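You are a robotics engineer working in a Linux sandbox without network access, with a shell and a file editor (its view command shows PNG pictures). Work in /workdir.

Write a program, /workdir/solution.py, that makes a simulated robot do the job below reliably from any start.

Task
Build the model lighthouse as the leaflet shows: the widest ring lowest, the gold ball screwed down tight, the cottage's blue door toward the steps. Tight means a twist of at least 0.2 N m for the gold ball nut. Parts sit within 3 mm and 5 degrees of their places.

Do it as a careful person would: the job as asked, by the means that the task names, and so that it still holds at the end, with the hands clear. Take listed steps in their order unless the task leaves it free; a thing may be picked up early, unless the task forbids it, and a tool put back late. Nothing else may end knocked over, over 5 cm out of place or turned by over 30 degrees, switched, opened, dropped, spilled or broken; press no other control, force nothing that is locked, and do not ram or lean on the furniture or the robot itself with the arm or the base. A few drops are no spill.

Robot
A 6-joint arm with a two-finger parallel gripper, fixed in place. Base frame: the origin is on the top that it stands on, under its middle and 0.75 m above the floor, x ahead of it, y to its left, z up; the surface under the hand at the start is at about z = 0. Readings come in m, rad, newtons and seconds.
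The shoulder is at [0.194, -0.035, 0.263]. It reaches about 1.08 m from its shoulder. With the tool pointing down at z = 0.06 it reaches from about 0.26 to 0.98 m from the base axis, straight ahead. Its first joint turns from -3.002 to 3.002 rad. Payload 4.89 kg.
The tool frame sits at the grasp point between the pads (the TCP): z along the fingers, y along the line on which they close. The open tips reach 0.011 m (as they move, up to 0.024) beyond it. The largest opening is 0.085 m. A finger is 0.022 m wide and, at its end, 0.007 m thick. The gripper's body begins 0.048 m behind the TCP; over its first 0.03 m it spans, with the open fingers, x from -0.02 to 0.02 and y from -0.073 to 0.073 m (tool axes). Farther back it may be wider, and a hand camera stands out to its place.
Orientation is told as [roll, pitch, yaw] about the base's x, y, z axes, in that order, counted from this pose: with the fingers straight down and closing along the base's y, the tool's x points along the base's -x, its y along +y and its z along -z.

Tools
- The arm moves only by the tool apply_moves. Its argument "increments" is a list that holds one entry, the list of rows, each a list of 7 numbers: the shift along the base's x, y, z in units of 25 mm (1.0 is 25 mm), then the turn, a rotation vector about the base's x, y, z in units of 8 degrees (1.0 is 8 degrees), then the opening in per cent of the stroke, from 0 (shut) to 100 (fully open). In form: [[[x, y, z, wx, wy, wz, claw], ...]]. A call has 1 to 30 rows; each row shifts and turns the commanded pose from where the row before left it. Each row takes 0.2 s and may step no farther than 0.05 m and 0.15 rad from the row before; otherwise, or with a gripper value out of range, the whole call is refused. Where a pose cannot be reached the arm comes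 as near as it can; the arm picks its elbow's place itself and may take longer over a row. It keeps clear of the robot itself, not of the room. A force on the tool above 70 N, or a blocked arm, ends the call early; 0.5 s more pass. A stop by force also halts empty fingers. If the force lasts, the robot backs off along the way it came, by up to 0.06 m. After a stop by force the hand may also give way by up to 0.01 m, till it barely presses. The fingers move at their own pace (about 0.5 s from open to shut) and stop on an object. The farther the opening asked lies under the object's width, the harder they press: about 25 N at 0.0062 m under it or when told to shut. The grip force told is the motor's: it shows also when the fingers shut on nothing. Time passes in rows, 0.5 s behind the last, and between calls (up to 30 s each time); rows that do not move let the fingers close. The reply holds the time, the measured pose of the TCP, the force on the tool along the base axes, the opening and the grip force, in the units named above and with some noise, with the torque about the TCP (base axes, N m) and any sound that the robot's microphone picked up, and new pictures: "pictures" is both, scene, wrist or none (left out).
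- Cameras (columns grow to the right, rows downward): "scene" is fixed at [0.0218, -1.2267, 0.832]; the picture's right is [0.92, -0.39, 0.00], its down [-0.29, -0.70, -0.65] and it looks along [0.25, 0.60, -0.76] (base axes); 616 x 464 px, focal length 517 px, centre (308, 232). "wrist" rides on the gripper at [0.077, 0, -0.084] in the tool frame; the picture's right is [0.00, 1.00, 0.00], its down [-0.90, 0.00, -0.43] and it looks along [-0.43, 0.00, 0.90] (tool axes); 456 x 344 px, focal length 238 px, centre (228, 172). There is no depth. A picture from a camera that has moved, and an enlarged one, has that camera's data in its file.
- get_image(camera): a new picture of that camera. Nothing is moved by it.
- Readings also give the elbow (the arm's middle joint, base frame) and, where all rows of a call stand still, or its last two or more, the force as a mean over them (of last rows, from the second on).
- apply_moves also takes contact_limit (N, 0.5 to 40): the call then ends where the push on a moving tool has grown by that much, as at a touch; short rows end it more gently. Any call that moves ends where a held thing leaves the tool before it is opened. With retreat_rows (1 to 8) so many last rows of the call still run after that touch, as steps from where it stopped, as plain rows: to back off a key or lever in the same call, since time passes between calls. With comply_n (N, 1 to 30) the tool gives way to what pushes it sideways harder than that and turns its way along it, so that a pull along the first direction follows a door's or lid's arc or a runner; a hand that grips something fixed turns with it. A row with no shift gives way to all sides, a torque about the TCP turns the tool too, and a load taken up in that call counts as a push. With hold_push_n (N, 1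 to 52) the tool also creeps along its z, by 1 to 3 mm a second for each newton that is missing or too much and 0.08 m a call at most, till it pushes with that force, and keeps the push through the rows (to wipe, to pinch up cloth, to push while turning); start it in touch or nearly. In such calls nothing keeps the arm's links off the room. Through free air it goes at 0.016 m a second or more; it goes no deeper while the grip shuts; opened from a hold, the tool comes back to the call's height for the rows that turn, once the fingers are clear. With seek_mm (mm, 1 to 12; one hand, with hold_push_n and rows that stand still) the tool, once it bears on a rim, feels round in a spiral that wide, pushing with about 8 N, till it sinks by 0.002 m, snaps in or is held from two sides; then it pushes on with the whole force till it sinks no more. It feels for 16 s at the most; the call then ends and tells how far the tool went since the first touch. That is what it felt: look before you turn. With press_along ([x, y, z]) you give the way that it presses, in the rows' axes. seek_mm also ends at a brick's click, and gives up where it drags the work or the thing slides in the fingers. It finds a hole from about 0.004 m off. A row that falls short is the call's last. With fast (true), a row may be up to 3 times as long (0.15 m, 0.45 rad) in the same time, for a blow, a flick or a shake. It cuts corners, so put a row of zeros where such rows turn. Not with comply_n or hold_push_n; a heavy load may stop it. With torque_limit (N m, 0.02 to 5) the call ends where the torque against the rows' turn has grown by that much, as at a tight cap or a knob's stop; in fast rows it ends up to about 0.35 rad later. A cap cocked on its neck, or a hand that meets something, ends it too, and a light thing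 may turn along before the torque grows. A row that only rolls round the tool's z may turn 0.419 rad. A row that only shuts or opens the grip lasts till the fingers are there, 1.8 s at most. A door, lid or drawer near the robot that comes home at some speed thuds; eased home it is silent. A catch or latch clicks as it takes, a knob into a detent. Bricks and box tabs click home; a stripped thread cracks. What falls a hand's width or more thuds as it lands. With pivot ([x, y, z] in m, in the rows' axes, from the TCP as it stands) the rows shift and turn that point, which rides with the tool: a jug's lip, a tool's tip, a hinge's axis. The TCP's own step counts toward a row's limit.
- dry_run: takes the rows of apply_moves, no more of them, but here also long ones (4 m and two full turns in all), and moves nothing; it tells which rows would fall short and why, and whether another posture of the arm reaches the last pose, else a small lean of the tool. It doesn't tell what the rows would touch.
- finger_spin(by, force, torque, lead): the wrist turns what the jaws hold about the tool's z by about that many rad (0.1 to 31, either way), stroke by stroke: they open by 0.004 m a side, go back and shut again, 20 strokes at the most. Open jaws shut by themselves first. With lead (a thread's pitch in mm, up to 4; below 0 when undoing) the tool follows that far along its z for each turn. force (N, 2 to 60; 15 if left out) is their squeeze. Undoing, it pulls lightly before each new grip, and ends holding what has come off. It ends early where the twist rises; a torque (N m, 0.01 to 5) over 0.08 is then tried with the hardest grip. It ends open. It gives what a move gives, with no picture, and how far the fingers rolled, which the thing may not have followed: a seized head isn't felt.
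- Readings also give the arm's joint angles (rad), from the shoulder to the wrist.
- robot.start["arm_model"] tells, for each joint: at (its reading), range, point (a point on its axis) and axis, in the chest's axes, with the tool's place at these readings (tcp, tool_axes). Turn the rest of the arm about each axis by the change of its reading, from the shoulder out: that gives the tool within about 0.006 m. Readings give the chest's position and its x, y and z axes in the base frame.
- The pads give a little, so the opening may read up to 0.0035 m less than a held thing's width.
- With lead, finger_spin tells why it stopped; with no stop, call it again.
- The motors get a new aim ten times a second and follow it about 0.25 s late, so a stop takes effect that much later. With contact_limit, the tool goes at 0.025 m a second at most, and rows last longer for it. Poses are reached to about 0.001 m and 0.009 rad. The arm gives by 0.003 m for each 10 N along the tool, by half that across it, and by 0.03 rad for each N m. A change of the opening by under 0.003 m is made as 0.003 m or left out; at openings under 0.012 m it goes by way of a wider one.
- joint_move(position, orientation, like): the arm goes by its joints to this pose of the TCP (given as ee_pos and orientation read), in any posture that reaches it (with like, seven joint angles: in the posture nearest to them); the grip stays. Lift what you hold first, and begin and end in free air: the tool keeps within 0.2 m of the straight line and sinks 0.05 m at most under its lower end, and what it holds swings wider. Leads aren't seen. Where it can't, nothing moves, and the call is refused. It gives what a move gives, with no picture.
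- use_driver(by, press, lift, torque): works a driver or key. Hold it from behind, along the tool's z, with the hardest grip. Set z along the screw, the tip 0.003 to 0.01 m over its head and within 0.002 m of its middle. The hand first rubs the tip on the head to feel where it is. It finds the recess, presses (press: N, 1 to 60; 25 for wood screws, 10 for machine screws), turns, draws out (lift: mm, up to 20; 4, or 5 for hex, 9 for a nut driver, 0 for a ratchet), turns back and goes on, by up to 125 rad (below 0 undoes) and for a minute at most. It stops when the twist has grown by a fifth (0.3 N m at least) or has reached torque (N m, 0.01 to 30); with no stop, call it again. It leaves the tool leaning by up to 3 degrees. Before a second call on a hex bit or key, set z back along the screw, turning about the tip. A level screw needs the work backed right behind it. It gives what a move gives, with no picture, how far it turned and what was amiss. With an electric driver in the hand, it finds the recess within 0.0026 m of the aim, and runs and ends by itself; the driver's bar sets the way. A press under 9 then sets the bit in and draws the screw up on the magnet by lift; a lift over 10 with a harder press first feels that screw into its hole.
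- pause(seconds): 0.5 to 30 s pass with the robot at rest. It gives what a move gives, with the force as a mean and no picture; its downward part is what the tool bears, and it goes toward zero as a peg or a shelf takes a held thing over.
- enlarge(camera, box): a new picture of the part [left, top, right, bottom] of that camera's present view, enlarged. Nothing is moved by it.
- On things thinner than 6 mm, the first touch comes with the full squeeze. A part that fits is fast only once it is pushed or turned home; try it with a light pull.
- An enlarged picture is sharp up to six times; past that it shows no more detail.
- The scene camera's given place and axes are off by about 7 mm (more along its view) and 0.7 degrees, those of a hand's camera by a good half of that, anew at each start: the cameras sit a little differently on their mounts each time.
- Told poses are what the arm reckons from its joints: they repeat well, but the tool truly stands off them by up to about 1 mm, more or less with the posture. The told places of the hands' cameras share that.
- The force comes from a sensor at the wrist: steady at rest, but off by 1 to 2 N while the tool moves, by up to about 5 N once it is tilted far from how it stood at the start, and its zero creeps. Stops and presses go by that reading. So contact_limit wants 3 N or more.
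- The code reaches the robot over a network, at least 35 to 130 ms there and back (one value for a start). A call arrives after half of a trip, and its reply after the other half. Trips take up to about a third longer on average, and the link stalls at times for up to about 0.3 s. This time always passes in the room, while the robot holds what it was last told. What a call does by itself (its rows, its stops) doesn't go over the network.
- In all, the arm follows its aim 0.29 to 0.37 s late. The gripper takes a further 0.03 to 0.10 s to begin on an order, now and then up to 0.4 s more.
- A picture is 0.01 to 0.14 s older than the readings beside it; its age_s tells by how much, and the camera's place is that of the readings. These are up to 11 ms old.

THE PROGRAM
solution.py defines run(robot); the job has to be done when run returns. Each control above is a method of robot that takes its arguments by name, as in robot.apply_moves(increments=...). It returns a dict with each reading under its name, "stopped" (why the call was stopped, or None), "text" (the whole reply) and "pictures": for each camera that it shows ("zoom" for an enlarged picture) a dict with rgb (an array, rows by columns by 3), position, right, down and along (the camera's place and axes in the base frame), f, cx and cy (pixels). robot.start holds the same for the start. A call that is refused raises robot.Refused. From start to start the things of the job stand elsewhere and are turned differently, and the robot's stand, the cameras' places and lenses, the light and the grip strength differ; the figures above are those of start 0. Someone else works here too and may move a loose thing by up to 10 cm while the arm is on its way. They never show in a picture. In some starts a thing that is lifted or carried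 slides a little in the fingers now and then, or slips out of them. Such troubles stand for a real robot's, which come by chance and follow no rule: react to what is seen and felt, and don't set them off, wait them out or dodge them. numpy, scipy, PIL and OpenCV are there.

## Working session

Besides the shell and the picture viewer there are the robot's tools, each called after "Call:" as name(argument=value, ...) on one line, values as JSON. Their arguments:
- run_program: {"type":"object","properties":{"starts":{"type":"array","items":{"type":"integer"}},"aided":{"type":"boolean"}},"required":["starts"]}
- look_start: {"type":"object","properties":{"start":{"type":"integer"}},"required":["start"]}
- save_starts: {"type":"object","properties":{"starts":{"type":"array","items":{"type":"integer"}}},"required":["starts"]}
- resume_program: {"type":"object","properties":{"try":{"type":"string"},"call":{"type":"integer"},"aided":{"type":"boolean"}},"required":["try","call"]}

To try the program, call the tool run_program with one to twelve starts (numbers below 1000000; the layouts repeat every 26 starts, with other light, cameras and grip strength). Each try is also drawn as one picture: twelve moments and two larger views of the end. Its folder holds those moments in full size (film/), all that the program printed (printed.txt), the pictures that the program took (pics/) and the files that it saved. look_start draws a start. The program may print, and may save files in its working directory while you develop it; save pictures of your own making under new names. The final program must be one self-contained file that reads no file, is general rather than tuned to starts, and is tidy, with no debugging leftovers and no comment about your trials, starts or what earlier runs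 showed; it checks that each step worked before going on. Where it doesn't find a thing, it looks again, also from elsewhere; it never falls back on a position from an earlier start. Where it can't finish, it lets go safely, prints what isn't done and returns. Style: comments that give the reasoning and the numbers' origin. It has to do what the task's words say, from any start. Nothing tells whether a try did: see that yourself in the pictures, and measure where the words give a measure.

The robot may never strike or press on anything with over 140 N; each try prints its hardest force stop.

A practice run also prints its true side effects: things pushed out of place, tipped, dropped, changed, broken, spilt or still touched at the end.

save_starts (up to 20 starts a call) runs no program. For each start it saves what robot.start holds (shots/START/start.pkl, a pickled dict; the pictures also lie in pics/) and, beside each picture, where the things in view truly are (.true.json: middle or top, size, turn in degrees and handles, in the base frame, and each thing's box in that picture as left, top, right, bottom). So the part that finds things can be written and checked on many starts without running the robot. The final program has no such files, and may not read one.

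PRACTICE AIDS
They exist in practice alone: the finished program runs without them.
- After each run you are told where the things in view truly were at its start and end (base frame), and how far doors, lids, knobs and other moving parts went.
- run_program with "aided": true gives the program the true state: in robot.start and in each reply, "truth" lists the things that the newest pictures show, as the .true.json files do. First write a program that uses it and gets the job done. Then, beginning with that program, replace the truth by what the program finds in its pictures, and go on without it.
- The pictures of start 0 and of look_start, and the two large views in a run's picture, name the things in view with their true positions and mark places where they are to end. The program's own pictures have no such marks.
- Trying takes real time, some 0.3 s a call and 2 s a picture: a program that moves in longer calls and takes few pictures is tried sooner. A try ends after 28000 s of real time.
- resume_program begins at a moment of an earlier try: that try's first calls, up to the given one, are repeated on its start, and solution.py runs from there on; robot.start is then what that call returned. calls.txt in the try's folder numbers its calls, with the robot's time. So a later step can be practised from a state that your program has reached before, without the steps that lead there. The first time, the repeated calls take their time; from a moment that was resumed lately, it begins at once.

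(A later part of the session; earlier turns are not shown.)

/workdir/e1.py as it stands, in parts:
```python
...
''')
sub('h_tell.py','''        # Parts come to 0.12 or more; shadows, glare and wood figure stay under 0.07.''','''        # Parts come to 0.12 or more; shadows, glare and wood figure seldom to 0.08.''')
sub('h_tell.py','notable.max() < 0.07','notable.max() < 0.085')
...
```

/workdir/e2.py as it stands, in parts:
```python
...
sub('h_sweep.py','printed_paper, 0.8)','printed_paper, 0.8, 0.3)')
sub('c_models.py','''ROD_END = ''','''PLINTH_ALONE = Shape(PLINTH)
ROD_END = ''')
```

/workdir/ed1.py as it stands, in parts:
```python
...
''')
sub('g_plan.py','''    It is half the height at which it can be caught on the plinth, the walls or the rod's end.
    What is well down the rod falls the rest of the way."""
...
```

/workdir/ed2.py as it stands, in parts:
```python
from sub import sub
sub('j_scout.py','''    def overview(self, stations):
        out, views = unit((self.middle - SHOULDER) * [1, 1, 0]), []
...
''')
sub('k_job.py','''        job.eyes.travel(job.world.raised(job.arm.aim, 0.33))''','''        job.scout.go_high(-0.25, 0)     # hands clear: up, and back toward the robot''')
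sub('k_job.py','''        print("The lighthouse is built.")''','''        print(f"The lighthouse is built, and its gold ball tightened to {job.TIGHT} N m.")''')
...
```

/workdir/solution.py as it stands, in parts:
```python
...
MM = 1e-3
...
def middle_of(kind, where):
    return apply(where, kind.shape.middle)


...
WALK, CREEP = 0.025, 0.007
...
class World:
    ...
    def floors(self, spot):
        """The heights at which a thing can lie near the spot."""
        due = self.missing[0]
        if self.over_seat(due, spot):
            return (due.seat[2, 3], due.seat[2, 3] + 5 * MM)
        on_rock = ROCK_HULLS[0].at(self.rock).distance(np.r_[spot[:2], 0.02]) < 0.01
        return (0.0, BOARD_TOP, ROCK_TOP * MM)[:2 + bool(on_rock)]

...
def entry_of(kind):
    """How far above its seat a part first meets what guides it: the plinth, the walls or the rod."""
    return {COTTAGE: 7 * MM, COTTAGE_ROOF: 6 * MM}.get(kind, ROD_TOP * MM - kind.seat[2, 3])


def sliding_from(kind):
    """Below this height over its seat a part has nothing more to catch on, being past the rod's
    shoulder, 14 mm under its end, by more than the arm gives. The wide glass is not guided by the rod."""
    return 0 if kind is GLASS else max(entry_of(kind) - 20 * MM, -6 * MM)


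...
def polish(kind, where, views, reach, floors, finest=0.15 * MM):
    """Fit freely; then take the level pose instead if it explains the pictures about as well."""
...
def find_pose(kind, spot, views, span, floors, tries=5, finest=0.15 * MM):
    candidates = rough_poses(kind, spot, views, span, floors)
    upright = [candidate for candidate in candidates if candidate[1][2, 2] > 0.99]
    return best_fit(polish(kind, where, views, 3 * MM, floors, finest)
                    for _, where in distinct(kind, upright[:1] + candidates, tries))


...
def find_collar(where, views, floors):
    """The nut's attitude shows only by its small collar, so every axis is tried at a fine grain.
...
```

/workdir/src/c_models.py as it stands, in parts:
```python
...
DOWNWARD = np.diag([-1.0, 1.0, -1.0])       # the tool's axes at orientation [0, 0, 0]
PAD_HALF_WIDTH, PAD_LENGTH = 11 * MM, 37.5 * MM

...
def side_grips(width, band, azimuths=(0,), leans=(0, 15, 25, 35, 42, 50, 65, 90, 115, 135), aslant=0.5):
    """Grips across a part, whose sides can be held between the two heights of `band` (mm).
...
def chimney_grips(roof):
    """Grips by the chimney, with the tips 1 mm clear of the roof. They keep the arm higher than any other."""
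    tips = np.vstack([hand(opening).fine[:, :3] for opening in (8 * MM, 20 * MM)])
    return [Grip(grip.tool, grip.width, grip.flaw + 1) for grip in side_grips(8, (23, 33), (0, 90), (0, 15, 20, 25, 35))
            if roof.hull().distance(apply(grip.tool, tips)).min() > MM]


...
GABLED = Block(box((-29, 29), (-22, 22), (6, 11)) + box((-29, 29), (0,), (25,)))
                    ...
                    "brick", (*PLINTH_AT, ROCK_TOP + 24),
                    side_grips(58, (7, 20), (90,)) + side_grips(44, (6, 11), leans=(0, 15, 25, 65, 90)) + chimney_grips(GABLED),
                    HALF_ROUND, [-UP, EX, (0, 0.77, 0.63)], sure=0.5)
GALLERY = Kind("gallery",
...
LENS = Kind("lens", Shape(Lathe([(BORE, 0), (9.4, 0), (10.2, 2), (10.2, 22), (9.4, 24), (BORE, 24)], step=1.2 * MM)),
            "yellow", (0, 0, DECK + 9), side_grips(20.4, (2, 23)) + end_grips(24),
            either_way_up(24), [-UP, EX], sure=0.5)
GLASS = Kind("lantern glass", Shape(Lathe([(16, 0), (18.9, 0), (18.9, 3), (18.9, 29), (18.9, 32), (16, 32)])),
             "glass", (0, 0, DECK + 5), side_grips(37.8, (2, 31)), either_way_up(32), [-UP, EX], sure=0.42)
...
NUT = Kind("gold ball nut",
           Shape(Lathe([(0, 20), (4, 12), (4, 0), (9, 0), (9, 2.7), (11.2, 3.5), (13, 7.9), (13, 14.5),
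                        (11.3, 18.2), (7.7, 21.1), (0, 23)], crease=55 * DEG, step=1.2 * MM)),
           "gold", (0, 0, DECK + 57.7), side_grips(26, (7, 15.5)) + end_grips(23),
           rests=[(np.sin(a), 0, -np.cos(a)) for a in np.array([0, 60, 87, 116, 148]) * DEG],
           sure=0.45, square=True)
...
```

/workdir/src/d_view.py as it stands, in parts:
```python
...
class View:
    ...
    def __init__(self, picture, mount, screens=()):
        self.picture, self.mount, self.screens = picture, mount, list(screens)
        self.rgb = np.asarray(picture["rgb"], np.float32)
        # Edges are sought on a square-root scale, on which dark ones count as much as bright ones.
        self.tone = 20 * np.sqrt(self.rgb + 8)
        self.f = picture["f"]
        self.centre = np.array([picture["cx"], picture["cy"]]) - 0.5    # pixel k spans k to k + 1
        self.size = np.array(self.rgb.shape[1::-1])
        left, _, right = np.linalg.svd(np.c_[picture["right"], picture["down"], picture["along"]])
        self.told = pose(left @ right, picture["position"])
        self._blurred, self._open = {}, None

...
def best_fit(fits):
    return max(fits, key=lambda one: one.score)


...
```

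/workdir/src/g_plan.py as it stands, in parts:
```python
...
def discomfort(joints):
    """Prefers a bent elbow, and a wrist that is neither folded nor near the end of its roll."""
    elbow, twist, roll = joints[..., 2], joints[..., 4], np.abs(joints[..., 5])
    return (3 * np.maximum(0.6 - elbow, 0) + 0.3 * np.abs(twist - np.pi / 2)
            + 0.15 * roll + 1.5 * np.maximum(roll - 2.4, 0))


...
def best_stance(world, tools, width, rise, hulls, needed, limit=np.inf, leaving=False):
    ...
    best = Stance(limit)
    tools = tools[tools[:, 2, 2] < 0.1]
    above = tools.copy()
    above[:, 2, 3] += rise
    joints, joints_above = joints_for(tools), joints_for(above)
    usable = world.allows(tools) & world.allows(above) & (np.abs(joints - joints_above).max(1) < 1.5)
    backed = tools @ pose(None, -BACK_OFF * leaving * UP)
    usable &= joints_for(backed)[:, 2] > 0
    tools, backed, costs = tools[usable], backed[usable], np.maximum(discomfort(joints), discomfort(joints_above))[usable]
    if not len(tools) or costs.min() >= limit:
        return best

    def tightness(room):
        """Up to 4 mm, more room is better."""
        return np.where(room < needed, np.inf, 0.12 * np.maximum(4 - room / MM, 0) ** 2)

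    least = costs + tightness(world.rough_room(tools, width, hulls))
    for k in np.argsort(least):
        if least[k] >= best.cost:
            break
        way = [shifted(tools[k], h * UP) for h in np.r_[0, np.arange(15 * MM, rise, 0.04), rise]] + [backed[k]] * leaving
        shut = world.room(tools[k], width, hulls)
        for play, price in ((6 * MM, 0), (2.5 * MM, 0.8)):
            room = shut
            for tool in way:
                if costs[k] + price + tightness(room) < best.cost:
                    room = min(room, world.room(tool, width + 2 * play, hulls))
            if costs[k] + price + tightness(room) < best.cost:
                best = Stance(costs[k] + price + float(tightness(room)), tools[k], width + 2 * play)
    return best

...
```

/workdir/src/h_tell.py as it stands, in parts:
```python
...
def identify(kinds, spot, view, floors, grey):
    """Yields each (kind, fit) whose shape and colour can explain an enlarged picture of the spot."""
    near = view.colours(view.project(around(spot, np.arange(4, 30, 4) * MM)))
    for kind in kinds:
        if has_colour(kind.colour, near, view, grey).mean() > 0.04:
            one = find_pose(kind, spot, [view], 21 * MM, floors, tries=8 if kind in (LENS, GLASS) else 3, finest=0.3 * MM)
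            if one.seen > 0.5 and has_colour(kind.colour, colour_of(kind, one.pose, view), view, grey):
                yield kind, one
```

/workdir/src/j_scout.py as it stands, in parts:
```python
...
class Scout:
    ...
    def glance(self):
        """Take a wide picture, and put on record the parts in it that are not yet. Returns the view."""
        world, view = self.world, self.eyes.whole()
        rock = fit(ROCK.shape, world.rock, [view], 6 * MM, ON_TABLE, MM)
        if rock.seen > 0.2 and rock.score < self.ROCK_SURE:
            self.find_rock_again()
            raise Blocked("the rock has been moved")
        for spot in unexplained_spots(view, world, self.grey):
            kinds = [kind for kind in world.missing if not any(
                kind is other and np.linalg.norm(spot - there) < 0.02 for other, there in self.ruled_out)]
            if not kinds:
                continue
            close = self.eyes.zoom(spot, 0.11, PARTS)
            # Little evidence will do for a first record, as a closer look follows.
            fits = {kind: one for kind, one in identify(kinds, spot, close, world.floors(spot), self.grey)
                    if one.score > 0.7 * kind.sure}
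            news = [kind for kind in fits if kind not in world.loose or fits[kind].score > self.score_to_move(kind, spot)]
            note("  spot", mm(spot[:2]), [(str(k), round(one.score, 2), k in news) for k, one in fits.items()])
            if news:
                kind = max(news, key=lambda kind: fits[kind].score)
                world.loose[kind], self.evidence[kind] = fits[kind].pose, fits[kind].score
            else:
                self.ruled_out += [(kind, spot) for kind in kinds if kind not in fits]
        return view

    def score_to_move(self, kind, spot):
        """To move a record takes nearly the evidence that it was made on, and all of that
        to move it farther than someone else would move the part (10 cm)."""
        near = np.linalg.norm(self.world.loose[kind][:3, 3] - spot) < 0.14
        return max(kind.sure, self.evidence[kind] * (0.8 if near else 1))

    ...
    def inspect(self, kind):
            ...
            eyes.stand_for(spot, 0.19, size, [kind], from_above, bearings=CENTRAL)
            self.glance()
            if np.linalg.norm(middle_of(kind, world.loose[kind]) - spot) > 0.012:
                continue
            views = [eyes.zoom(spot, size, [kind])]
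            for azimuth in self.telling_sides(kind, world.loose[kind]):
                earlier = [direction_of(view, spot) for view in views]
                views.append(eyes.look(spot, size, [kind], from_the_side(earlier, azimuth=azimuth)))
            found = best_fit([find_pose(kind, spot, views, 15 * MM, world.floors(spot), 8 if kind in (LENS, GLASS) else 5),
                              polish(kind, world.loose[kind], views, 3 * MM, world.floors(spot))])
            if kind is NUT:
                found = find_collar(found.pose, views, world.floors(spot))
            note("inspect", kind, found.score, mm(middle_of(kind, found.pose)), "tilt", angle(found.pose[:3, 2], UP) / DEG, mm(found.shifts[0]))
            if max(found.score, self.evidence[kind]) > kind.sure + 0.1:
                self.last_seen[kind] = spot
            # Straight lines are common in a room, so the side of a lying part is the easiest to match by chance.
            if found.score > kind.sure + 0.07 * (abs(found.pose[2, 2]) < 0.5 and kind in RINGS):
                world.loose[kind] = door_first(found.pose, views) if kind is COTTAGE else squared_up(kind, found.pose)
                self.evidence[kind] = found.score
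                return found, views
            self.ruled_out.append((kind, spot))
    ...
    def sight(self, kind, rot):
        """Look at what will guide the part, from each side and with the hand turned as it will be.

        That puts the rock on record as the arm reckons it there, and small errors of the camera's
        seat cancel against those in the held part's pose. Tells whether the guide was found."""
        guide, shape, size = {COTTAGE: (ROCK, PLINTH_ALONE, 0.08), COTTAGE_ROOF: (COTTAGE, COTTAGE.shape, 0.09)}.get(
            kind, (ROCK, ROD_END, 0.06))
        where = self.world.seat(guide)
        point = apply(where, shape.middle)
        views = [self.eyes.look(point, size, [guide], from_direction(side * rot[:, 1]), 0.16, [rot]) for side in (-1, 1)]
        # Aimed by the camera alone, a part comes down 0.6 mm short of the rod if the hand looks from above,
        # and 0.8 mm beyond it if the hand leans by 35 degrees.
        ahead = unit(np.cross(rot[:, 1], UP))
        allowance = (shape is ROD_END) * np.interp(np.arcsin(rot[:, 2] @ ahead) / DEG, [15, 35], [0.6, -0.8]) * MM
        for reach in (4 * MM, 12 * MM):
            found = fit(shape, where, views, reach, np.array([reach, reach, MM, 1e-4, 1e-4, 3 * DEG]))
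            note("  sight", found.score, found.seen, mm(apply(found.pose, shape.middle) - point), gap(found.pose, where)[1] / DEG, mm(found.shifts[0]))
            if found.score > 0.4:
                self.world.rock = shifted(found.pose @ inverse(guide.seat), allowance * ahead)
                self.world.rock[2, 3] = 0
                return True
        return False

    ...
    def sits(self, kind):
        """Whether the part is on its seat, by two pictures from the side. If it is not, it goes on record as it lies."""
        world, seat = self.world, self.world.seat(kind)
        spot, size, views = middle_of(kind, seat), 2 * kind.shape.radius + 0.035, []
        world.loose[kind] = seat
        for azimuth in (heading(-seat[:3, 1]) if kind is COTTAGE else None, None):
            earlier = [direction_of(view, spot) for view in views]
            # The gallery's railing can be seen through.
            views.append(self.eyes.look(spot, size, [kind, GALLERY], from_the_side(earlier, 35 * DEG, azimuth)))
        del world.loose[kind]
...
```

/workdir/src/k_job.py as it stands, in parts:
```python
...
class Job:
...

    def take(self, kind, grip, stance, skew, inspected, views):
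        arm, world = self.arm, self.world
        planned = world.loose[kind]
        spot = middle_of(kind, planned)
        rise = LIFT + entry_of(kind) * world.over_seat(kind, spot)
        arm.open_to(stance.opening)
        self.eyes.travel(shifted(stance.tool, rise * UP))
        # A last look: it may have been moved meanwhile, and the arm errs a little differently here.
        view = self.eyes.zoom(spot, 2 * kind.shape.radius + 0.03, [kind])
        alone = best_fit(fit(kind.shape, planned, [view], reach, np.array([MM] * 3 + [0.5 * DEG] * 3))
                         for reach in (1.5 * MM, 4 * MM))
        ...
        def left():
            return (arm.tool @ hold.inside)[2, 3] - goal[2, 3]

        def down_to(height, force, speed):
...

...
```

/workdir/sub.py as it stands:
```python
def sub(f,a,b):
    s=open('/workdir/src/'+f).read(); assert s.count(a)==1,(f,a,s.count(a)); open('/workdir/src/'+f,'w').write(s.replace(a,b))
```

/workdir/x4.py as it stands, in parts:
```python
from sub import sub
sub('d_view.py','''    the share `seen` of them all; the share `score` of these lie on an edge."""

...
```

```bash
cd /workdir && cat > ed3.py <<'EOF'
from sub import sub
sub('c_models.py','''side_grips(44, (6, 11), leans=(0, 15, 25, 65, 90)) + chimney_grips(GABLED),''','''side_grips(44, (6, 11), leans=(0, 15, 25, 65, 90))
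                    + chimney_grips(GABLED),''')
sub('c_models.py','PAD_HALF_WIDTH, PAD_LENGTH = 11 * MM, 37.5 * MM','PAD_HALF_WIDTH = 11 * MM')
sub('d_view.py','self.picture, self.mount, self.screens = picture, mount, list(screens)','self.mount, self.screens = mount, list(screens)')
sub('g_plan.py','''    tools, backed, costs = tools[usable], backed[usable], np.maximum(discomfort(joints), discomfort(joints_above))[usable]
''','''    tools, backed = tools[usable], backed[usable]
    costs = np.maximum(discomfort(joints), discomfort(joints_above))[usable]
''')
sub('g_plan.py','''rise, 0.04), rise]] + [backed[k]] * leaving
''','''rise, 0.04), rise]]
        way += [backed[k]] * leaving
''')
sub('h_tell.py','''            one = find_pose(kind, spot, [view], 21 * MM, floors, tries=8 if kind in (LENS, GLASS) else 3, finest=0.3 * MM)
''','''            tries = 8 if kind in (LENS, GLASS) else 3       # their faint edges rank the rough poses poorly
            one = find_pose(kind, spot, [view], 21 * MM, floors, tries, finest=0.3 * MM)
''')
sub('j_scout.py','''            news = [kind for kind in fits if kind not in world.loose or fits[kind].score > self.score_to_move(kind, spot)]
''','''            news = [kind for kind in fits
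                    if kind not in world.loose or fits[kind].score > self.score_to_move(kind, spot)]
''')
sub('j_scout.py','''            found = best_fit([find_pose(kind, spot, views, 15 * MM, world.floors(spot), 8 if kind in (LENS, GLASS) else 5),
                              polish(kind, world.loose[kind], views, 3 * MM, world.floors(spot))])
            if kind is NUT:
                found = find_collar(found.pose, views, world.floors(spot))
''','''            floors = world.floors(spot)
            found = best_fit([find_pose(kind, spot, views, 15 * MM, floors, 8 if kind in (LENS, GLASS) else 5),
                              polish(kind, world.loose[kind], views, 3 * MM, floors)])
            if kind is NUT:
                found = find_collar(found.pose, views, floors)
''')
sub('j_scout.py','''0.16, [rot]) for side in (-1, 1)]''','''0.16, [rot])
                 for side in (-1, 1)]''')
sub('j_scout.py','''"""Whether the part is on its seat, by two pictures from the side. If it is not, it goes on record as it lies."""''','''"""Whether the part is on its seat, by two pictures from the side. If not, it goes on record as it lies."""''')
EOF
python3 ed3.py && python3 final.py && python3 -c "import solution" && grep -n -i "trial\|\bstart [0-9]\|\bruns\?\b\|debug\|open(" solution.py | cut -c1-140; sed -n '/^    def lower/,/^    def screw_down/p' solution.py; tail -16 solution.py; cp solution.py final_v1.py
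```

```text
unused in edges {'eye'}
unused in skin {'step'}
unused attrs set()
unused globals [] []
2375 lines; long: []
130:    A corner in a straight run is a painted line. Without `floor` its lower
233:        runs = [line_points(a, b, step) for a, b in lines]
234:        self.points = np.vstack(runs)
235:        self.tangents = np.vstack([np.tile(unit(b - a), (len(run), 1)) for (a, b), run in zip(lines, runs)])
408:    the nearer it runs to their middle, the firmer the hold. `aslant` is the flaw of a radian of lean."""
1609:    """Yields places where edges run in more than one direction and no known thing accounts for them.
2364:def run(robot):
    def lower(self, goal):
        """Lower the held part until it rests at that pose, and tell whether it got there."""
        arm, hold, kind = self.arm, self.hold, self.hold.kind

        def left():
            return (arm.tool @ hold.inside)[2, 3] - goal[2, 3]

        def down_to(height, force, speed):
            return left() > height and arm.touch_down(shifted(arm.aim, (height - left()) * UP), force, speed)

        guided = False
        for _ in range(4):
            # It creeps where it may catch, and onto its seat. In between only friction can hold it up.
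            touched = (down_to(sliding_from(kind), 6, CREEP) or down_to(8 * MM, 12, WALK) or down_to(-6 * MM, 6, CREEP))
            guided |= kind is not GLASS and left() < entry_of(kind) - 9 * MM
            leeway = 7 * MM if guided else leeway_of(kind)      # what is in its guide falls the rest of the way
            if left() < leeway or (hold.slid() and left() < leeway):
                return touched
            if guided:
                arm.feel_down()
            elif not arm.probe_round(heading(arm.tool[:3, 0])):     # the camera judges worst along its view
                break
            guided = True
        return False

    def fit_on(self, kind):
        """Put the held part on its seat, and let go."""
        arm, world, hold = self.arm, self.world, self.hold
        entry = entry_of(kind)
        by_its_ends = kind is NUT and hold.width < NUT.height + 0.7 * MM
        if hold.score < 0.8 * kind.sure or by_its_ends:
            raise Mishap("it does not lie in the fingers as expected")
        stance = self.stance_for(world.seat(kind) @ kind.alike, entry + OVERHEAD)
        if stance.tool is None:
            raise Mishap("it cannot be fitted as it is held")
        spin = inverse(world.seat(kind)) @ stance.tool @ hold.inside
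        if not self.scout.sight(kind, stance.tool[:3, :3]):
            self.scout.find_rock_again()
            raise Mishap("the rock was not where it had been")
        seat = world.seat(kind) @ spin
        self.eyes.travel(shifted(seat @ inverse(hold.inside), (entry + OVERHEAD) * UP))
        hold.slid()
        for _ in range(3):
            arm.touch_down(shifted(seat @ inverse(hold.inside), (entry + 7 * MM) * UP), 5)
            if not hold.slid():
                break
        if not self.lower(shifted(seat, self.THREAD * (kind is NUT) * UP)):
            arm.line(shifted(arm.aim, (seat[2, 3] + entry + OVERHEAD - (arm.tool @ hold.inside)[2, 3]) * UP), 0.04)
            raise Mishap("it did not go down onto its seat")
        drawn = middle_of(kind, arm.tool @ hold.inside) - middle_of(kind, seat)
        world.rock = shifted(world.rock, drawn * [1, 1, 0])
        if kind is NUT:
            self.screw_down()
        self.let_go(stance.opening)

    def screw_down(self):
            if not world.missing:
                return
        raise Mishap("the cottage does not stay on its plinth")


def run(robot):
    job = Job(robot)
    try:
        job.build()
        print(f"The lighthouse is built, and its gold ball tightened to {job.TIGHT} N m.")
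    except (Mishap, robot.Refused) as mishap:
        print(f"Stopped: {mishap}. Not fitted:", ", ".join(map(str, job.world.missing)) or "none")
        with contextlib.suppress(Mishap, robot.Refused):
            job.empty_hand()
    with contextlib.suppress(Mishap, robot.Refused):
        job.scout.go_high(-0.25, 0)     # hands clear: up, and back toward the robot
```

```bash
cd /workdir && cat > ed4.py <<'EOF'
from sub import sub
sub('k_job.py','''touched = (down_to(sliding_from(kind), 6, CREEP) or down_to(8 * MM, 12, WALK) or down_to(-6 * MM, 6, CREEP))''','''touched = down_to(sliding_from(kind), 6, CREEP) or down_to(8 * MM, 12, WALK) or down_to(-6 * MM, 6, CREEP)''')
sub('k_job.py','''left() < entry_of(kind) - 9 * MM
''','''left() < entry_of(kind) - 9 * MM    # well past the rod's end
''')
sub('k_job.py','''        drawn = middle_of(kind, arm.tool @ hold.inside)''','''        # The rock is light, and the part may have drawn it along a little.
        drawn = middle_of(kind, arm.tool @ hold.inside)''')
sub('k_job.py','''    def take(self, kind, grip, stance, skew, inspected, views):
''','''    def take(self, kind, grip, stance, skew, inspected, views):
        """Grip the part as planned and lift it; the opening and the camera tell whether that worked."""
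''')
EOF
python3 ed4.py && python3 final.py && python3 -c "import solution" && cp solution.py final_v1.py
```

```text
unused in edges {'eye'}
unused in skin {'step'}
unused attrs set()
unused globals [] []
2377 lines; long: []
```

Call:
run_program(starts=[1000,1001,1002,1003,1004,1005,1006,1007,1008,1009,1010,1011])

```text
start 1000: the program ran to its end; ended at 1297 s after 518 calls; force stops 0; side effects: none; picture: runs/031_start1000/film.png
truly, at the start (base frame, m): grey model rock middle [0.094, -0.641, 0.112], turned 134.0 degrees; widest white tower ring middle [0.32, -0.258, 0.021], turned -91.0 degrees; wide red tower ring middle [0.058, -0.352, 0.018], turned -21.0 degrees; middle white tower ring middle [0.341, -0.356, 0.019], turned -140.0 degrees; narrow red tower ring middle [0.2, -0.292, 0.021], turned 3.0 degrees; narrowest white tower ring middle [0.066, -0.273, 0.02], turned -7.0 degrees; gallery middle [0.164, -0.379, 0.016], turned 145.0 degrees; yellow lens middle [0.358, -0.846, 0.009], turned 94.0 degrees; lantern glass middle [0.131, -0.923, 0.024], turned -6.0 degrees; round red roof middle [0.082, -0.83, 0.019], turned -19.0 degrees; white cottage middle [0.285, -0.863, 0.023], turned 0.0 degrees; cottage roof middle [0.285, -0.952, 0.025], turned 0.0 degrees; gold ball nut middle [0.211, -0.89, 0.02], turned -73.0 degrees; mosquito heater switch middle [0.41, -0.56, 0.025], turned to -7.0 degrees (shut -7.0, open 7.0); lighthouse ring board middle [0.202, -0.319, 0.004], turned -90.0 degrees; mosquito mat heater middle [0.458, -0.57, 0.028], turned -90.0 degrees
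truly, at the end (base frame, m): grey model rock middle [0.114, -0.692, 0.112], turned 136.0 degrees; widest white tower ring middle [0.134, -0.736, 0.037], turned -15.0 degrees; wide red tower ring middle [0.134, -0.736, 0.063], turned 55.0 degrees; middle white tower ring middle [0.134, -0.736, 0.089], turned -169.0 degrees; narrow red tower ring middle [0.134, -0.735, 0.115], turned -19.0 degrees; narrowest white tower ring middle [0.134, -0.736, 0.141], turned 101.0 degrees; gallery middle [0.134, -0.736, 0.162], turned 145.0 degrees; yellow lens middle [0.134, -0.736, 0.175], turned -7.0 degrees; lantern glass middle [0.134, -0.737, 0.175], turned 50.0 degrees; round red roof middle [0.134, -0.736, 0.201], turned -67.0 degrees; white cottage middle [0.066, -0.671, 0.039], turned 136.0 degrees; cottage roof middle [0.066, -0.671, 0.065], turned -45.0 degrees; gold ball nut middle [0.134, -0.735, 0.223], turned -76.0 degrees
truly, parts that move: mosquito heater switch turns from -7 (shut) to 7 (open) degrees: -7 at the start, -7 to -7 on the way, -7 at the end
The lighthouse is built, and its gold ball tightened to 0.35 N m.

start 1001: the program ran to its end; ended at 1212 s after 490 calls; force stops 0; side effects: none; picture: runs/031_start1001/film.png
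truly, at the start (base frame, m): grey model rock middle [0.583, -0.28, 0.112], turned -147.0 degrees; widest white tower ring middle [0.507, 0.103, 0.021], turned -69.0 degrees; wide red tower ring middle [0.413, -0.122, 0.021], turned -56.0 degrees; middle white tower ring middle [0.557, 0.022, 0.021], turned 163.0 degrees; narrow red tower ring middle [0.452, -0.005, 0.021], turned -65.0 degrees; narrowest white tower ring middle [0.363, -0.049, 0.021], turned -56.0 degrees; gallery middle [0.483, -0.074, 0.016], turned -56.0 degrees; yellow lens middle [0.712, -0.462, 0.02], turned -31.0 degrees; lantern glass middle [0.754, -0.503, 0.024], turned -51.0 degrees; round red roof middle [0.82, -0.403, 0.019], turned -45.0 degrees; white cottage middle [0.877, -0.296, 0.023], turned -167.0 degrees; cottage roof middle [0.945, -0.401, 0.025], turned 45.0 degrees; gold ball nut middle [0.779, -0.556, 0.012], turned 67.0 degrees; mosquito mat heater plug middle [0.769, 0.204, 0.15], turned -45.0 degrees; mosquito heater switch middle [0.757, -0.035, 0.025], turned to -7.0 degrees (shut -7.0, open 7.0); lighthouse ring board middle [0.458, -0.038, 0.004], turned -56.0 degrees
truly, at the end (base frame, m): grey model rock middle [0.584, -0.28, 0.112], turned -147.0 degrees; widest white tower ring middle [0.631, -0.27, 0.037], turned -140.0 degrees; wide red tower ring middle [0.631, -0.27, 0.063], turned -64.0 degrees; middle white tower ring middle [0.63, -0.27, 0.089], turned 132.0 degrees; narrow red tower ring middle [0.631, -0.27, 0.115], turned -92.0 degrees; narrowest white tower ring middle [0.631, -0.27, 0.141], turned -57.0 degrees; gallery middle [0.631, -0.27, 0.162], turned -74.0 degrees; lantern glass middle [0.631, -0.271, 0.175], turned -44.0 degrees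; round red roof middle [0.631, -0.27, 0.201], turned -51.0 degrees; white cottage middle [0.551, -0.32, 0.039], turned -148.0 degrees; cottage roof middle [0.551, -0.32, 0.065], turned 32.0 degrees; gold ball nut middle [0.63, -0.27, 0.223], turned 157.0 degrees; lighthouse ring board middle [0.458, -0.038, 0.004], turned -56.0 degrees
truly, parts that move: mosquito heater switch turns from -7 (shut) to 7 (open) degrees: -7 at the start, -7 to -7 on the way, -7 at the end
Trouble with the narrowest white ring: it slipped out of the fingers.
The lighthouse is built, and its gold ball tightened to 0.35 N m.

start 1002: the program ran to its end; ended at 1195 s after 487 calls; force stops 0; side effects: none; picture: runs/031_start1002/film.png
truly, at the start (base frame, m): grey model rock middle [0.222, -0.578, 0.112], turned -132.0 degrees; widest white tower ring middle [0.386, -0.217, 0.021], turned -22.0 degrees; wide red tower ring middle [0.196, -0.329, 0.021], turned -93.0 degrees; middle white tower ring middle [0.418, -0.368, 0.019], turned 40.0 degrees; narrow red tower ring middle [0.285, -0.245, 0.021], turned -93.0 degrees; narrowest white tower ring middle [0.2, -0.241, 0.021], turned -93.0 degrees; gallery middle [0.281, -0.333, 0.016], turned -93.0 degrees; yellow lens middle [0.241, -0.773, 0.02], turned -94.0 degrees; lantern glass middle [0.179, -0.846, 0.024], turned 111.0 degrees; round red roof middle [0.295, -0.868, 0.019], turned -88.0 degrees; white cottage middle [0.4, -0.76, 0.021], turned -120.0 degrees; cottage roof middle [0.385, -0.902, 0.025], turned 0.0 degrees; gold ball nut middle [0.387, -0.831, 0.02], turned -120.0 degrees
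truly, at the end (base frame, m): grey model rock middle [0.244, -0.495, 0.112], turned -126.0 degrees; widest white tower ring middle [0.284, -0.469, 0.037], turned 16.0 degrees; wide red tower ring middle [0.284, -0.469, 0.063], turned -106.0 degrees; middle white tower ring middle [0.284, -0.469, 0.089], turned 4.0 degrees; narrow red tower ring middle [0.284, -0.469, 0.115], turned -97.0 degrees; gallery middle [0.284, -0.469, 0.162], turned -98.0 degrees; lantern glass middle [0.285, -0.47, 0.175], turned 127.0 degrees; round red roof middle [0.284, -0.469, 0.201], turned -80.0 degrees; white cottage middle [0.229, -0.545, 0.039], turned -127.0 degrees; cottage roof middle [0.229, -0.544, 0.065], turned 53.0 degrees; gold ball nut middle [0.284, -0.469, 0.223], turned -138.0 degrees; lighthouse ring board middle [0.283, -0.289, 0.004], turned -93.0 degrees
truly, parts that move: mosquito heater switch turns from -7 (shut) to 7 (open) degrees: -7 at the start, -7 to -7 on the way, -7 at the end
The lighthouse is built, and its gold ball tightened to 0.35 N m.

start 1003: the program ran to its end; ended at 1253 s after 521 calls; force stops 0; side effects: none; picture: runs/031_start1003/film.png
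truly, at the start (base frame, m): grey model rock middle [0.244, -0.642, 0.112], turned -39.0 degrees; widest white tower ring middle [0.401, -0.228, 0.021], turned 133.0 degrees; wide red tower ring middle [0.168, -0.382, 0.021], turned -133.0 degrees; middle white tower ring middle [0.392, -0.414, 0.019], turned -146.0 degrees; narrow red tower ring middle [0.291, -0.276, 0.021], turned -88.0 degrees; narrowest white tower ring middle [0.206, -0.278, 0.021], turned -88.0 degrees; gallery middle [0.294, -0.364, 0.016], turned -88.0 degrees; yellow lens middle [0.321, -0.906, 0.02], turned 155.0 degrees; lantern glass middle [0.228, -0.902, 0.024], turned -10.0 degrees; round red roof middle [0.287, -0.837, 0.019], turned -90.0 degrees; white cottage middle [0.388, -0.818, 0.023], turned 90.0 degrees; cottage roof middle [0.377, -0.924, 0.025], turned 0.0 degrees; gold ball nut middle [0.171, -0.886, 0.02], turned -160.0 degrees; lighthouse ring board middle [0.293, -0.32, 0.004], turned -88.0 degrees; mosquito heater switch middle [0.51, -0.56, 0.025], turned to -7.0 degrees (shut -7.0, open 7.0); mosquito mat heater middle [0.558, -0.57, 0.028], turned -90.0 degrees
truly, at the end (base frame, m): grey model rock middle [0.243, -0.641, 0.112], turned -39.0 degrees; widest white tower ring middle [0.219, -0.601, 0.037], turned 38.0 degrees; wide red tower ring middle [0.219, -0.6, 0.063], turned -98.0 degrees; middle white tower ring middle [0.218, -0.601, 0.089], turned -159.0 degrees; narrow red tower ring middle [0.219, -0.601, 0.115], turned -107.0 degrees; narrowest white tower ring middle [0.219, -0.601, 0.141], turned -79.0 degrees; gallery middle [0.219, -0.601, 0.162], turned -100.0 degrees; lantern glass middle [0.219, -0.601, 0.175], turned 0.0 degrees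; round red roof middle [0.219, -0.601, 0.201], turned -84.0 degrees; white cottage middle [0.292, -0.659, 0.039], turned -38.0 degrees; cottage roof middle [0.291, -0.66, 0.065], turned 142.0 degrees; gold ball nut middle [0.219, -0.6, 0.223], turned -163.0 degrees; lighthouse ring board middle [0.293, -0.32, 0.004], turned -88.0 degrees
truly, parts that move: mosquito heater switch turns from -7 (shut) to 7 (open) degrees: -7 at the start, -7 to -7 on the way, -7 at the end
The cottage roof has left its place.
The lighthouse is built, and its gold ball tightened to 0.35 N m.

start 1004: the program ran to its end; ended at 1114 s after 467 calls; force stops 0; side effects: none; picture: runs/031_start1004/film.png
truly, at the start (base frame, m): grey model rock middle [0.237, -0.639, 0.112], turned -58.0 degrees; widest white tower ring middle [0.42, -0.242, 0.02], turned 53.0 degrees; wide red tower ring middle [0.157, -0.417, 0.019], turned 100.0 degrees; middle white tower ring middle [0.384, -0.38, 0.021], turned -90.0 degrees; narrow red tower ring middle [0.299, -0.292, 0.021], turned -90.0 degrees; narrowest white tower ring middle [0.198, -0.342, 0.021], turned -131.0 degrees; gallery middle [0.299, -0.38, 0.016], turned -90.0 degrees; yellow lens middle [0.217, -0.821, 0.02], turned -123.0 degrees; lantern glass middle [0.239, -0.925, 0.024], turned -94.0 degrees; round red roof middle [0.309, -0.845, 0.019], turned 116.0 degrees; white cottage middle [0.382, -0.841, 0.023], turned 1.0 degrees; cottage roof middle [0.424, -0.914, 0.025], turned 103.0 degrees; gold ball nut middle [0.168, -0.833, 0.02], turned -150.0 degrees; mosquito heater switch middle [0.51, -0.56, 0.025], turned to -7.0 degrees (shut -7.0, open 7.0); lighthouse ring board middle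 [0.299, -0.336, 0.004], turned -90.0 degrees; mosquito mat heater middle [0.558, -0.57, 0.028], turned -90.0 degrees
truly, at the end (base frame, m): grey model rock middle [0.237, -0.637, 0.112], turned -58.0 degrees; widest white tower ring middle [0.228, -0.59, 0.037], turned -47.0 degrees; wide red tower ring middle [0.227, -0.589, 0.063], turned 134.0 degrees; middle white tower ring middle [0.228, -0.59, 0.089], turned -110.0 degrees; narrow red tower ring middle [0.228, -0.59, 0.115], turned -112.0 degrees; narrowest white tower ring middle [0.227, -0.59, 0.141], turned -136.0 degrees; gallery middle [0.227, -0.59, 0.162], turned -102.0 degrees; lantern glass middle [0.227, -0.591, 0.175], turned -81.0 degrees; round red roof middle [0.228, -0.59, 0.201], turned 113.0 degrees; white cottage middle [0.278, -0.67, 0.039], turned -58.0 degrees; cottage roof middle [0.278, -0.67, 0.065], turned -58.0 degrees; gold ball nut middle [0.228, -0.59, 0.223], turned -154.0 degrees; lighthouse ring board middle [0.299, -0.336, 0.004], turned -90.0 degrees
truly, parts that move: mosquito heater switch turns from -7 (shut) to 7 (open) degrees: -7 at the start, -7 to -7 on the way, -7 at the end; desk fan speed dial turns from 0 (shut) to 120 (open) degrees: 0 at the start, 0 to 0 on the way, 0 at the end
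Trouble with the widest white ring: it slipped out of the fingers.
The lighthouse is built, and its gold ball tightened to 0.35 N m.

start 1005: the program ran to its end; ended at 1294 s after 526 calls; force stops 0; side effects: none; picture: runs/031_start1005/film.png
truly, at the start (base frame, m): grey model rock middle [0.184, -0.577, 0.112], turned 54.0 degrees; widest white tower ring middle [0.385, -0.226, 0.021], turned -90.0 degrees; wide red tower ring middle [0.194, -0.352, 0.021], turned 139.0 degrees; middle white tower ring middle [0.425, -0.328, 0.021], turned 166.0 degrees; narrow red tower ring middle [0.277, -0.244, 0.021], turned 177.0 degrees; narrowest white tower ring middle [0.165, -0.274, 0.02], turned -1.0 degrees; gallery middle [0.3, -0.314, 0.016], turned -90.0 degrees; yellow lens middle [0.196, -0.733, 0.009], turned 26.0 degrees; lantern glass middle [0.252, -0.888, 0.024], turned 109.0 degrees; round red roof middle [0.28, -0.805, 0.019], turned -180.0 degrees; white cottage middle [0.396, -0.811, 0.023], turned -2.0 degrees; cottage roof middle [0.393, -0.9, 0.025], turned -2.0 degrees; gold ball nut middle [0.312, -0.899, 0.02], turned -164.0 degrees; lighthouse ring board middle [0.3, -0.27, 0.004], turned -90.0 degrees; mosquito heater switch middle [0.51, -0.51, 0.025], turned to -7.0 degrees (shut -7.0, open 7.0); mosquito mat heater middle [0.558, -0.52, 0.028], turned -90.0 degrees
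truly, at the end (base frame, m): grey model rock middle [0.183, -0.577, 0.112], turned 54.0 degrees; widest white tower ring middle [0.143, -0.603, 0.037], turned -122.0 degrees; wide red tower ring middle [0.143, -0.603, 0.063], turned 127.0 degrees; middle white tower ring middle [0.144, -0.603, 0.089], turned 126.0 degrees; narrow red tower ring middle [0.143, -0.603, 0.115], turned 159.0 degrees; narrowest white tower ring middle [0.143, -0.603, 0.141], turned -21.0 degrees; gallery middle [0.143, -0.603, 0.162], turned -119.0 degrees; lantern glass middle [0.142, -0.604, 0.175], turned 104.0 degrees; round red roof middle [0.143, -0.604, 0.201], turned 173.0 degrees; white cottage middle [0.199, -0.528, 0.039], turned 54.0 degrees; cottage roof middle [0.199, -0.529, 0.065], turned 54.0 degrees; gold ball nut middle [0.143, -0.603, 0.223], turned 137.0 degrees; lighthouse ring board middle [0.3, -0.27, 0.004], turned -90.0 degrees
truly, parts that move: mosquito heater switch turns from -7 (shut) to 7 (open) degrees: -7 at the start, -7 to -7 on the way, -7 at the end; desk fan vanes turns from 0 (shut) to 180 (open) degrees: 0 at the start, 0 to 0 on the way, 0 at the end; desk fan speed dial turns from 0 (shut) to 120 (open) degrees: 0 at the start, 0 to 0 on the way, 0 at the end
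The lighthouse is built, and its gold ball tightened to 0.35 N m.

start 1006: the program ran to its end; ended at 1219 s after 508 calls; force stops 0; side effects: none; picture: runs/031_start1006/film.png
truly, at the start (base frame, m): grey model rock middle [0.547, -0.271, 0.112], turned -128.0 degrees; widest white tower ring middle [0.44, 0.125, 0.02], turned -127.0 degrees; wide red tower ring middle [0.4, -0.138, 0.021], turned 135.0 degrees; middle white tower ring middle [0.518, 0.069, 0.021], turned 172.0 degrees; narrow red tower ring middle [0.44, -0.011, 0.021], turned 82.0 degrees; narrowest white tower ring middle [0.347, -0.043, 0.021], turned -45.0 degrees; gallery middle [0.548, -0.04, 0.015], turned 165.0 degrees; yellow lens middle [0.728, -0.49, 0.02], turned 167.0 degrees; lantern glass middle [0.799, -0.496, 0.024], turned -111.0 degrees; round red roof middle [0.773, -0.386, 0.019], turned 168.0 degrees; white cottage middle [0.817, -0.325, 0.022], turned 153.0 degrees; cottage roof middle [0.927, -0.387, 0.025], turned 3.0 degrees; gold ball nut middle [0.862, -0.472, 0.02], turned -43.0 degrees; lighthouse ring board middle [0.438, -0.014, 0.004], turned -45.0 degrees
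truly, at the end (base frame, m): grey model rock middle [0.548, -0.27, 0.112], turned -128.0 degrees; widest white tower ring middle [0.589, -0.246, 0.037], turned -138.0 degrees; wide red tower ring middle [0.589, -0.246, 0.063], turned 149.0 degrees; middle white tower ring middle [0.59, -0.245, 0.089], turned 141.0 degrees; narrow red tower ring middle [0.59, -0.245, 0.115], turned 61.0 degrees; narrowest white tower ring middle [0.589, -0.246, 0.141], turned -45.0 degrees; gallery middle [0.589, -0.246, 0.162], turned 171.0 degrees; lantern glass middle [0.589, -0.246, 0.175], turned -100.0 degrees; round red roof middle [0.589, -0.245, 0.201], turned 173.0 degrees; white cottage middle [0.531, -0.32, 0.039], turned -128.0 degrees; cottage roof middle [0.532, -0.32, 0.065], turned 52.0 degrees; gold ball nut middle [0.589, -0.246, 0.223], turned -17.0 degrees; lighthouse ring board middle [0.438, -0.014, 0.004], turned -45.0 degrees
truly, parts that move: desk fan vanes turns from 0 (shut) to 180 (open) degrees: 0 at the start, 0 to 0 on the way, 0 at the end; mosquito heater switch turns from -7 (shut) to 7 (open) degrees: -7 at the start, -7 to -7 on the way, -7 at the end; desk fan speed dial turns from 0 (shut) to 120 (open) degrees: 0 at the start, 0 to 0 on the way, 0 at the end
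Trouble with the narrow red ring: it slipped out of the fingers.
The lighthouse is built, and its gold ball tightened to 0.35 N m.

start 1007: the program ran to its end; ended at 1253 s after 526 calls; force stops 0; side effects: none; picture: runs/031_start1007/film.png
truly, at the start (base frame, m): grey model rock middle [0.156, -0.57, 0.112], turned 74.0 degrees; widest white tower ring middle [0.368, -0.175, 0.02], turned 1.0 degrees; wide red tower ring middle [0.153, -0.294, 0.021], turned -102.0 degrees; middle white tower ring middle [0.354, -0.371, 0.019], turned 110.0 degrees; narrow red tower ring middle [0.25, -0.226, 0.021], turned -90.0 degrees; narrowest white tower ring middle [0.314, -0.257, 0.021], turned 84.0 degrees; gallery middle [0.25, -0.314, 0.016], turned -90.0 degrees; yellow lens middle [0.142, -0.843, 0.02], turned 83.0 degrees; lantern glass middle [0.11, -0.793, 0.021], turned -129.0 degrees; round red roof middle [0.229, -0.793, 0.019], turned -52.0 degrees; white cottage middle [0.326, -0.756, 0.021], turned -100.0 degrees; cottage roof middle [0.362, -0.857, 0.025], turned 83.0 degrees; gold ball nut middle [0.301, -0.858, 0.02], turned -3.0 degrees; mosquito heater switch middle [0.46, -0.51, 0.025], turned to -7.0 degrees (shut -7.0, open 7.0); lighthouse ring board middle [0.25, -0.27, 0.004], turned -90.0 degrees; mosquito mat heater middle [0.508, -0.52, 0.028], turned -90.0 degrees
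truly, at the end (base frame, m): grey model rock middle [0.154, -0.514, 0.112], turned 71.0 degrees; widest white tower ring middle [0.123, -0.55, 0.037], turned -13.0 degrees; wide red tower ring middle [0.124, -0.551, 0.063], turned -138.0 degrees; middle white tower ring middle [0.123, -0.551, 0.089], turned 92.0 degrees; narrow red tower ring middle [0.124, -0.55, 0.115], turned -108.0 degrees; gallery middle [0.123, -0.551, 0.162], turned -109.0 degrees; lantern glass middle [0.123, -0.551, 0.175], turned -108.0 degrees; round red roof middle [0.124, -0.551, 0.201], turned -53.0 degrees; white cottage middle [0.154, -0.461, 0.039], turned 72.0 degrees; cottage roof middle [0.154, -0.462, 0.065], turned 72.0 degrees; gold ball nut middle [0.124, -0.55, 0.223], turned -20.0 degrees
truly, parts that move: mosquito heater switch turns from -7 (shut) to 7 (open) degrees: -7 at the start, -7 to -7 on the way, -7 at the end; desk fan speed dial turns from 0 (shut) to 120 (open) degrees: 0 at the start, 0 to 0 on the way, 0 at the end
The lighthouse is built, and its gold ball tightened to 0.35 N m.

start 1008: the program ran to its end; ended at 201 s after 90 calls; force stops 0; side effects: none; picture: runs/031_start1008/film.png
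truly, at the start (base frame, m): grey model rock middle [0.576, -0.282, 0.112], turned 1.0 degrees; widest white tower ring middle [0.493, 0.11, 0.021], turned 20.0 degrees; wide red tower ring middle [0.396, -0.145, 0.021], turned 13.0 degrees; middle white tower ring middle [0.591, 0.016, 0.021], turned -135.0 degrees; narrow red tower ring middle [0.426, -0.001, 0.021], turned -45.0 degrees; narrowest white tower ring middle [0.365, -0.061, 0.021], turned -45.0 degrees; gallery middle [0.486, -0.106, 0.016], turned 165.0 degrees; yellow lens middle [0.967, -0.326, 0.009], turned -35.0 degrees; lantern glass middle [0.785, -0.559, 0.021], turned -50.0 degrees; round red roof middle [0.732, -0.455, 0.019], turned 152.0 degrees; white cottage middle [0.895, -0.304, 0.023], turned -13.0 degrees; cottage roof middle [0.94, -0.395, 0.025], turned 46.0 degrees; gold ball nut middle [0.836, -0.339, 0.02], turned -22.0 degrees; lighthouse ring board middle [0.457, -0.032, 0.004], turned -45.0 degrees; mosquito mat heater plug middle [0.769, 0.204, 0.15], turned -45.0 degrees; mosquito mat heater cord middle [0.775, 0.138, 0.027]
truly, at the end (base frame, m): grey model rock middle [0.576, -0.282, 0.112], turned 1.0 degrees; widest white tower ring middle [0.493, 0.11, 0.021], turned 20.0 degrees; wide red tower ring middle [0.396, -0.145, 0.021], turned 13.0 degrees; middle white tower ring middle [0.591, 0.016, 0.021], turned -135.0 degrees; narrow red tower ring middle [0.426, -0.001, 0.021], turned -45.0 degrees; narrowest white tower ring middle [0.365, -0.061, 0.021], turned -45.0 degrees; gallery middle [0.486, -0.106, 0.016], turned 165.0 degrees; yellow lens middle [0.967, -0.326, 0.009], turned -35.0 degrees; lantern glass middle [0.785, -0.559, 0.021], turned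 -50.0 degrees; round red roof middle [0.732, -0.455, 0.019], turned 152.0 degrees; white cottage middle [0.895, -0.304, 0.023], turned -13.0 degrees; cottage roof middle [0.94, -0.395, 0.025], turned 46.0 degrees; gold ball nut middle [0.836, -0.339, 0.02], turned -22.0 degrees; lighthouse ring board middle [0.457, -0.032, 0.004], turned -45.0 degrees
truly, parts that move: mosquito heater switch turns from -7 (shut) to 7 (open) degrees: -7 at the start, -7 to -7 on the way, -7 at the end
Stopped: the rock's plinth and rod cannot be made out. Not fitted: cottage, cottage roof, widest white ring, wide red ring, middle white ring, narrow red ring, narrowest white ring, gallery, lens, lantern glass, round roof, gold ball nut

start 1009: the program ran to its end; ended at 1157 s after 493 calls; force stops 0; side effects: none; picture: runs/031_start1009/film.png
truly, at the start (base frame, m): grey model rock middle [0.258, -0.607, 0.112], turned 177.0 degrees; widest white tower ring middle [0.385, -0.276, 0.021], turned -90.0 degrees; wide red tower ring middle [0.192, -0.361, 0.021], turned -144.0 degrees; middle white tower ring middle [0.404, -0.353, 0.021], turned 179.0 degrees; narrow red tower ring middle [0.3, -0.276, 0.021], turned -90.0 degrees; narrowest white tower ring middle [0.215, -0.276, 0.021], turned -90.0 degrees; gallery middle [0.3, -0.364, 0.016], turned -90.0 degrees; yellow lens middle [0.363, -0.886, 0.02], turned 106.0 degrees; lantern glass middle [0.256, -0.951, 0.024], turned 22.0 degrees; round red roof middle [0.273, -0.865, 0.019], turned 106.0 degrees; white cottage middle [0.392, -0.813, 0.022], turned -157.0 degrees; cottage roof middle [0.443, -0.92, 0.021], turned 85.0 degrees; gold ball nut middle [0.174, -0.883, 0.02], turned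 128.0 degrees; mosquito mat heater plug middle [0.688, -0.4, 0.15], turned -90.0 degrees; mosquito heater switch middle [0.51, -0.56, 0.025], turned to -7.0 degrees (shut -7.0, open 7.0); mosquito mat heater cord middle [0.646, -0.45, 0.027]
truly, at the end (base frame, m): grey model rock middle [0.259, -0.607, 0.112], turned 178.0 degrees; widest white tower ring middle [0.302, -0.625, 0.037], turned -37.0 degrees; wide red tower ring middle [0.302, -0.626, 0.063], turned -92.0 degrees; middle white tower ring middle [0.303, -0.625, 0.089], turned 161.0 degrees; narrow red tower ring middle [0.303, -0.625, 0.115], turned -103.0 degrees; narrowest white tower ring middle [0.303, -0.625, 0.141], turned -108.0 degrees; gallery middle [0.303, -0.625, 0.162], turned -93.0 degrees; lantern glass middle [0.303, -0.625, 0.175], turned 37.0 degrees; round red roof middle [0.303, -0.626, 0.201], turned 118.0 degrees; white cottage middle [0.209, -0.622, 0.039], turned 177.0 degrees; cottage roof middle [0.209, -0.621, 0.065], turned -3.0 degrees; gold ball nut middle [0.303, -0.626, 0.223], turned 136.0 degrees; lighthouse ring board middle [0.3, -0.32, 0.004], turned -90.0 degrees
truly, parts that move: mosquito heater switch turns from -7 (shut) to 7 (open) degrees: -7 at the start, -7 to -7 on the way, -7 at the end; desk fan speed dial turns from 0 (shut) to 120 (open) degrees: 0 at the start, 0 to 0 on the way, 0 at the end
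Trouble with the narrowest white ring: it has been moved.
The lighthouse is built, and its gold ball tightened to 0.35 N m.

start 1010: the program ran to its end; ended at 1250 s after 507 calls; force stops 0; side effects: none; picture: runs/031_start1010/film.png
truly, at the start (base frame, m): grey model rock middle [0.6, -0.326, 0.112], turned -132.0 degrees; widest white tower ring middle [0.482, 0.066, 0.021], turned 135.0 degrees; wide red tower ring middle [0.436, -0.141, 0.021], turned -167.0 degrees; middle white tower ring middle [0.577, -0.004, 0.021], turned -77.0 degrees; narrow red tower ring middle [0.423, -0.009, 0.021], turned -43.0 degrees; narrowest white tower ring middle [0.364, -0.071, 0.021], turned -43.0 degrees; gallery middle [0.487, -0.07, 0.016], turned -43.0 degrees; yellow lens middle [0.692, -0.442, 0.009], turned -138.0 degrees; lantern glass middle [0.841, -0.402, 0.024], turned 128.0 degrees; round red roof middle [0.787, -0.47, 0.019], turned 52.0 degrees; white cottage middle [0.873, -0.275, 0.02], turned -32.0 degrees; cottage roof middle [0.952, -0.378, 0.025], turned -175.0 degrees; gold ball nut middle [0.851, -0.5, 0.02], turned -41.0 degrees; lighthouse ring board middle [0.455, -0.04, 0.004], turned -43.0 degrees; mosquito mat heater plug middle [0.769, 0.204, 0.15], turned -45.0 degrees; mosquito heater switch middle [0.757, -0.035, 0.025], turned to -7.0 degrees (shut -7.0, open 7.0)
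truly, at the end (base frame, m): grey model rock middle [0.601, -0.325, 0.112], turned -132.0 degrees; widest white tower ring middle [0.643, -0.303, 0.037], turned 38.0 degrees; wide red tower ring middle [0.643, -0.304, 0.063], turned -144.0 degrees; middle white tower ring middle [0.643, -0.304, 0.089], turned -104.0 degrees; narrow red tower ring middle [0.643, -0.304, 0.115], turned -77.0 degrees; narrowest white tower ring middle [0.643, -0.303, 0.141], turned -41.0 degrees; gallery middle [0.643, -0.304, 0.162], turned -59.0 degrees; lantern glass middle [0.644, -0.304, 0.175], turned 127.0 degrees; round red roof middle [0.643, -0.304, 0.201], turned 60.0 degrees; white cottage middle [0.58, -0.373, 0.039], turned -132.0 degrees; cottage roof middle [0.579, -0.374, 0.065], turned -132.0 degrees; gold ball nut middle [0.643, -0.304, 0.223], turned -49.0 degrees
truly, parts that move: mosquito heater switch turns from -7 (shut) to 7 (open) degrees: -7 at the start, -7 to -7 on the way, -7 at the end
Trouble with the narrow red ring: it has been moved.
The lighthouse is built, and its gold ball tightened to 0.35 N m.

start 1011: the program ran to its end; ended at 2076 s after 800 calls; force stops 0; side effects: none; picture: runs/031_start1011/film.png
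truly, at the start (base frame, m): grey model rock middle [0.25, -0.653, 0.112], turned -110.0 degrees; widest white tower ring middle [0.398, -0.236, 0.021], turned -125.0 degrees; wide red tower ring middle [0.185, -0.347, 0.021], turned 14.0 degrees; middle white tower ring middle [0.408, -0.391, 0.021], turned 50.0 degrees; narrow red tower ring middle [0.3, -0.276, 0.021], turned -90.0 degrees; narrowest white tower ring middle [0.198, -0.277, 0.021], turned 2.0 degrees; gallery middle [0.3, -0.364, 0.016], turned -90.0 degrees; yellow lens middle [0.217, -0.893, 0.02], turned -160.0 degrees; lantern glass middle [0.218, -0.947, 0.024], turned -87.0 degrees; round red roof middle [0.298, -0.857, 0.019], turned -87.0 degrees; white cottage middle [0.421, -0.826, 0.023], turned -4.0 degrees; cottage roof middle [0.398, -0.921, 0.025], turned 9.0 degrees; gold ball nut middle [0.189, -0.851, 0.02], turned -149.0 degrees; desk fan plug middle [0.688, -0.17, 0.15], turned -90.0 degrees; mosquito mat heater plug middle [0.688, -0.4, 0.15], turned -90.0 degrees; desk fan vanes middle [0.445, 0.01, 0.265], turned to 0.0 degrees (shut 0.0, open 180.0)
truly, at the end (base frame, m): grey model rock middle [0.251, -0.651, 0.112], turned -109.0 degrees; widest white tower ring middle [0.282, -0.615, 0.037], turned 147.0 degrees; wide red tower ring middle [0.282, -0.615, 0.063], turned -10.0 degrees; middle white tower ring middle [0.282, -0.615, 0.089], turned 30.0 degrees; narrow red tower ring middle [0.282, -0.615, 0.115], turned -101.0 degrees; narrowest white tower ring middle [0.282, -0.615, 0.141], turned 16.0 degrees; gallery middle [0.282, -0.615, 0.162], turned -97.0 degrees; lantern glass middle [0.282, -0.616, 0.175], turned -90.0 degrees; round red roof middle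 [0.282, -0.615, 0.201], turned -68.0 degrees; white cottage middle [0.251, -0.704, 0.039], turned -110.0 degrees; cottage roof middle [0.251, -0.704, 0.065], turned -110.0 degrees; gold ball nut middle [0.282, -0.615, 0.223], turned -141.0 degrees; lighthouse ring board middle [0.3, -0.32, 0.004], turned -90.0 degrees
truly, parts that move: desk fan vanes turns from 0 (shut) to 180 (open) degrees: 0 at the start, 0 to 0 on the way, 0 at the end; mosquito heater switch turns from -7 (shut) to 7 (open) degrees: -7 at the start, -7 to -7 on the way, -7 at the end; desk fan speed dial turns from 0 (shut) to 120 (open) degrees: 0 at the start, 0 to 0 on the way, 0 at the end
Trouble with the widest white ring: the widest white ring cannot be made out.
The cottage roof has left its place.
The lighthouse is built, and its gold ball tightened to 0.35 N m.
```

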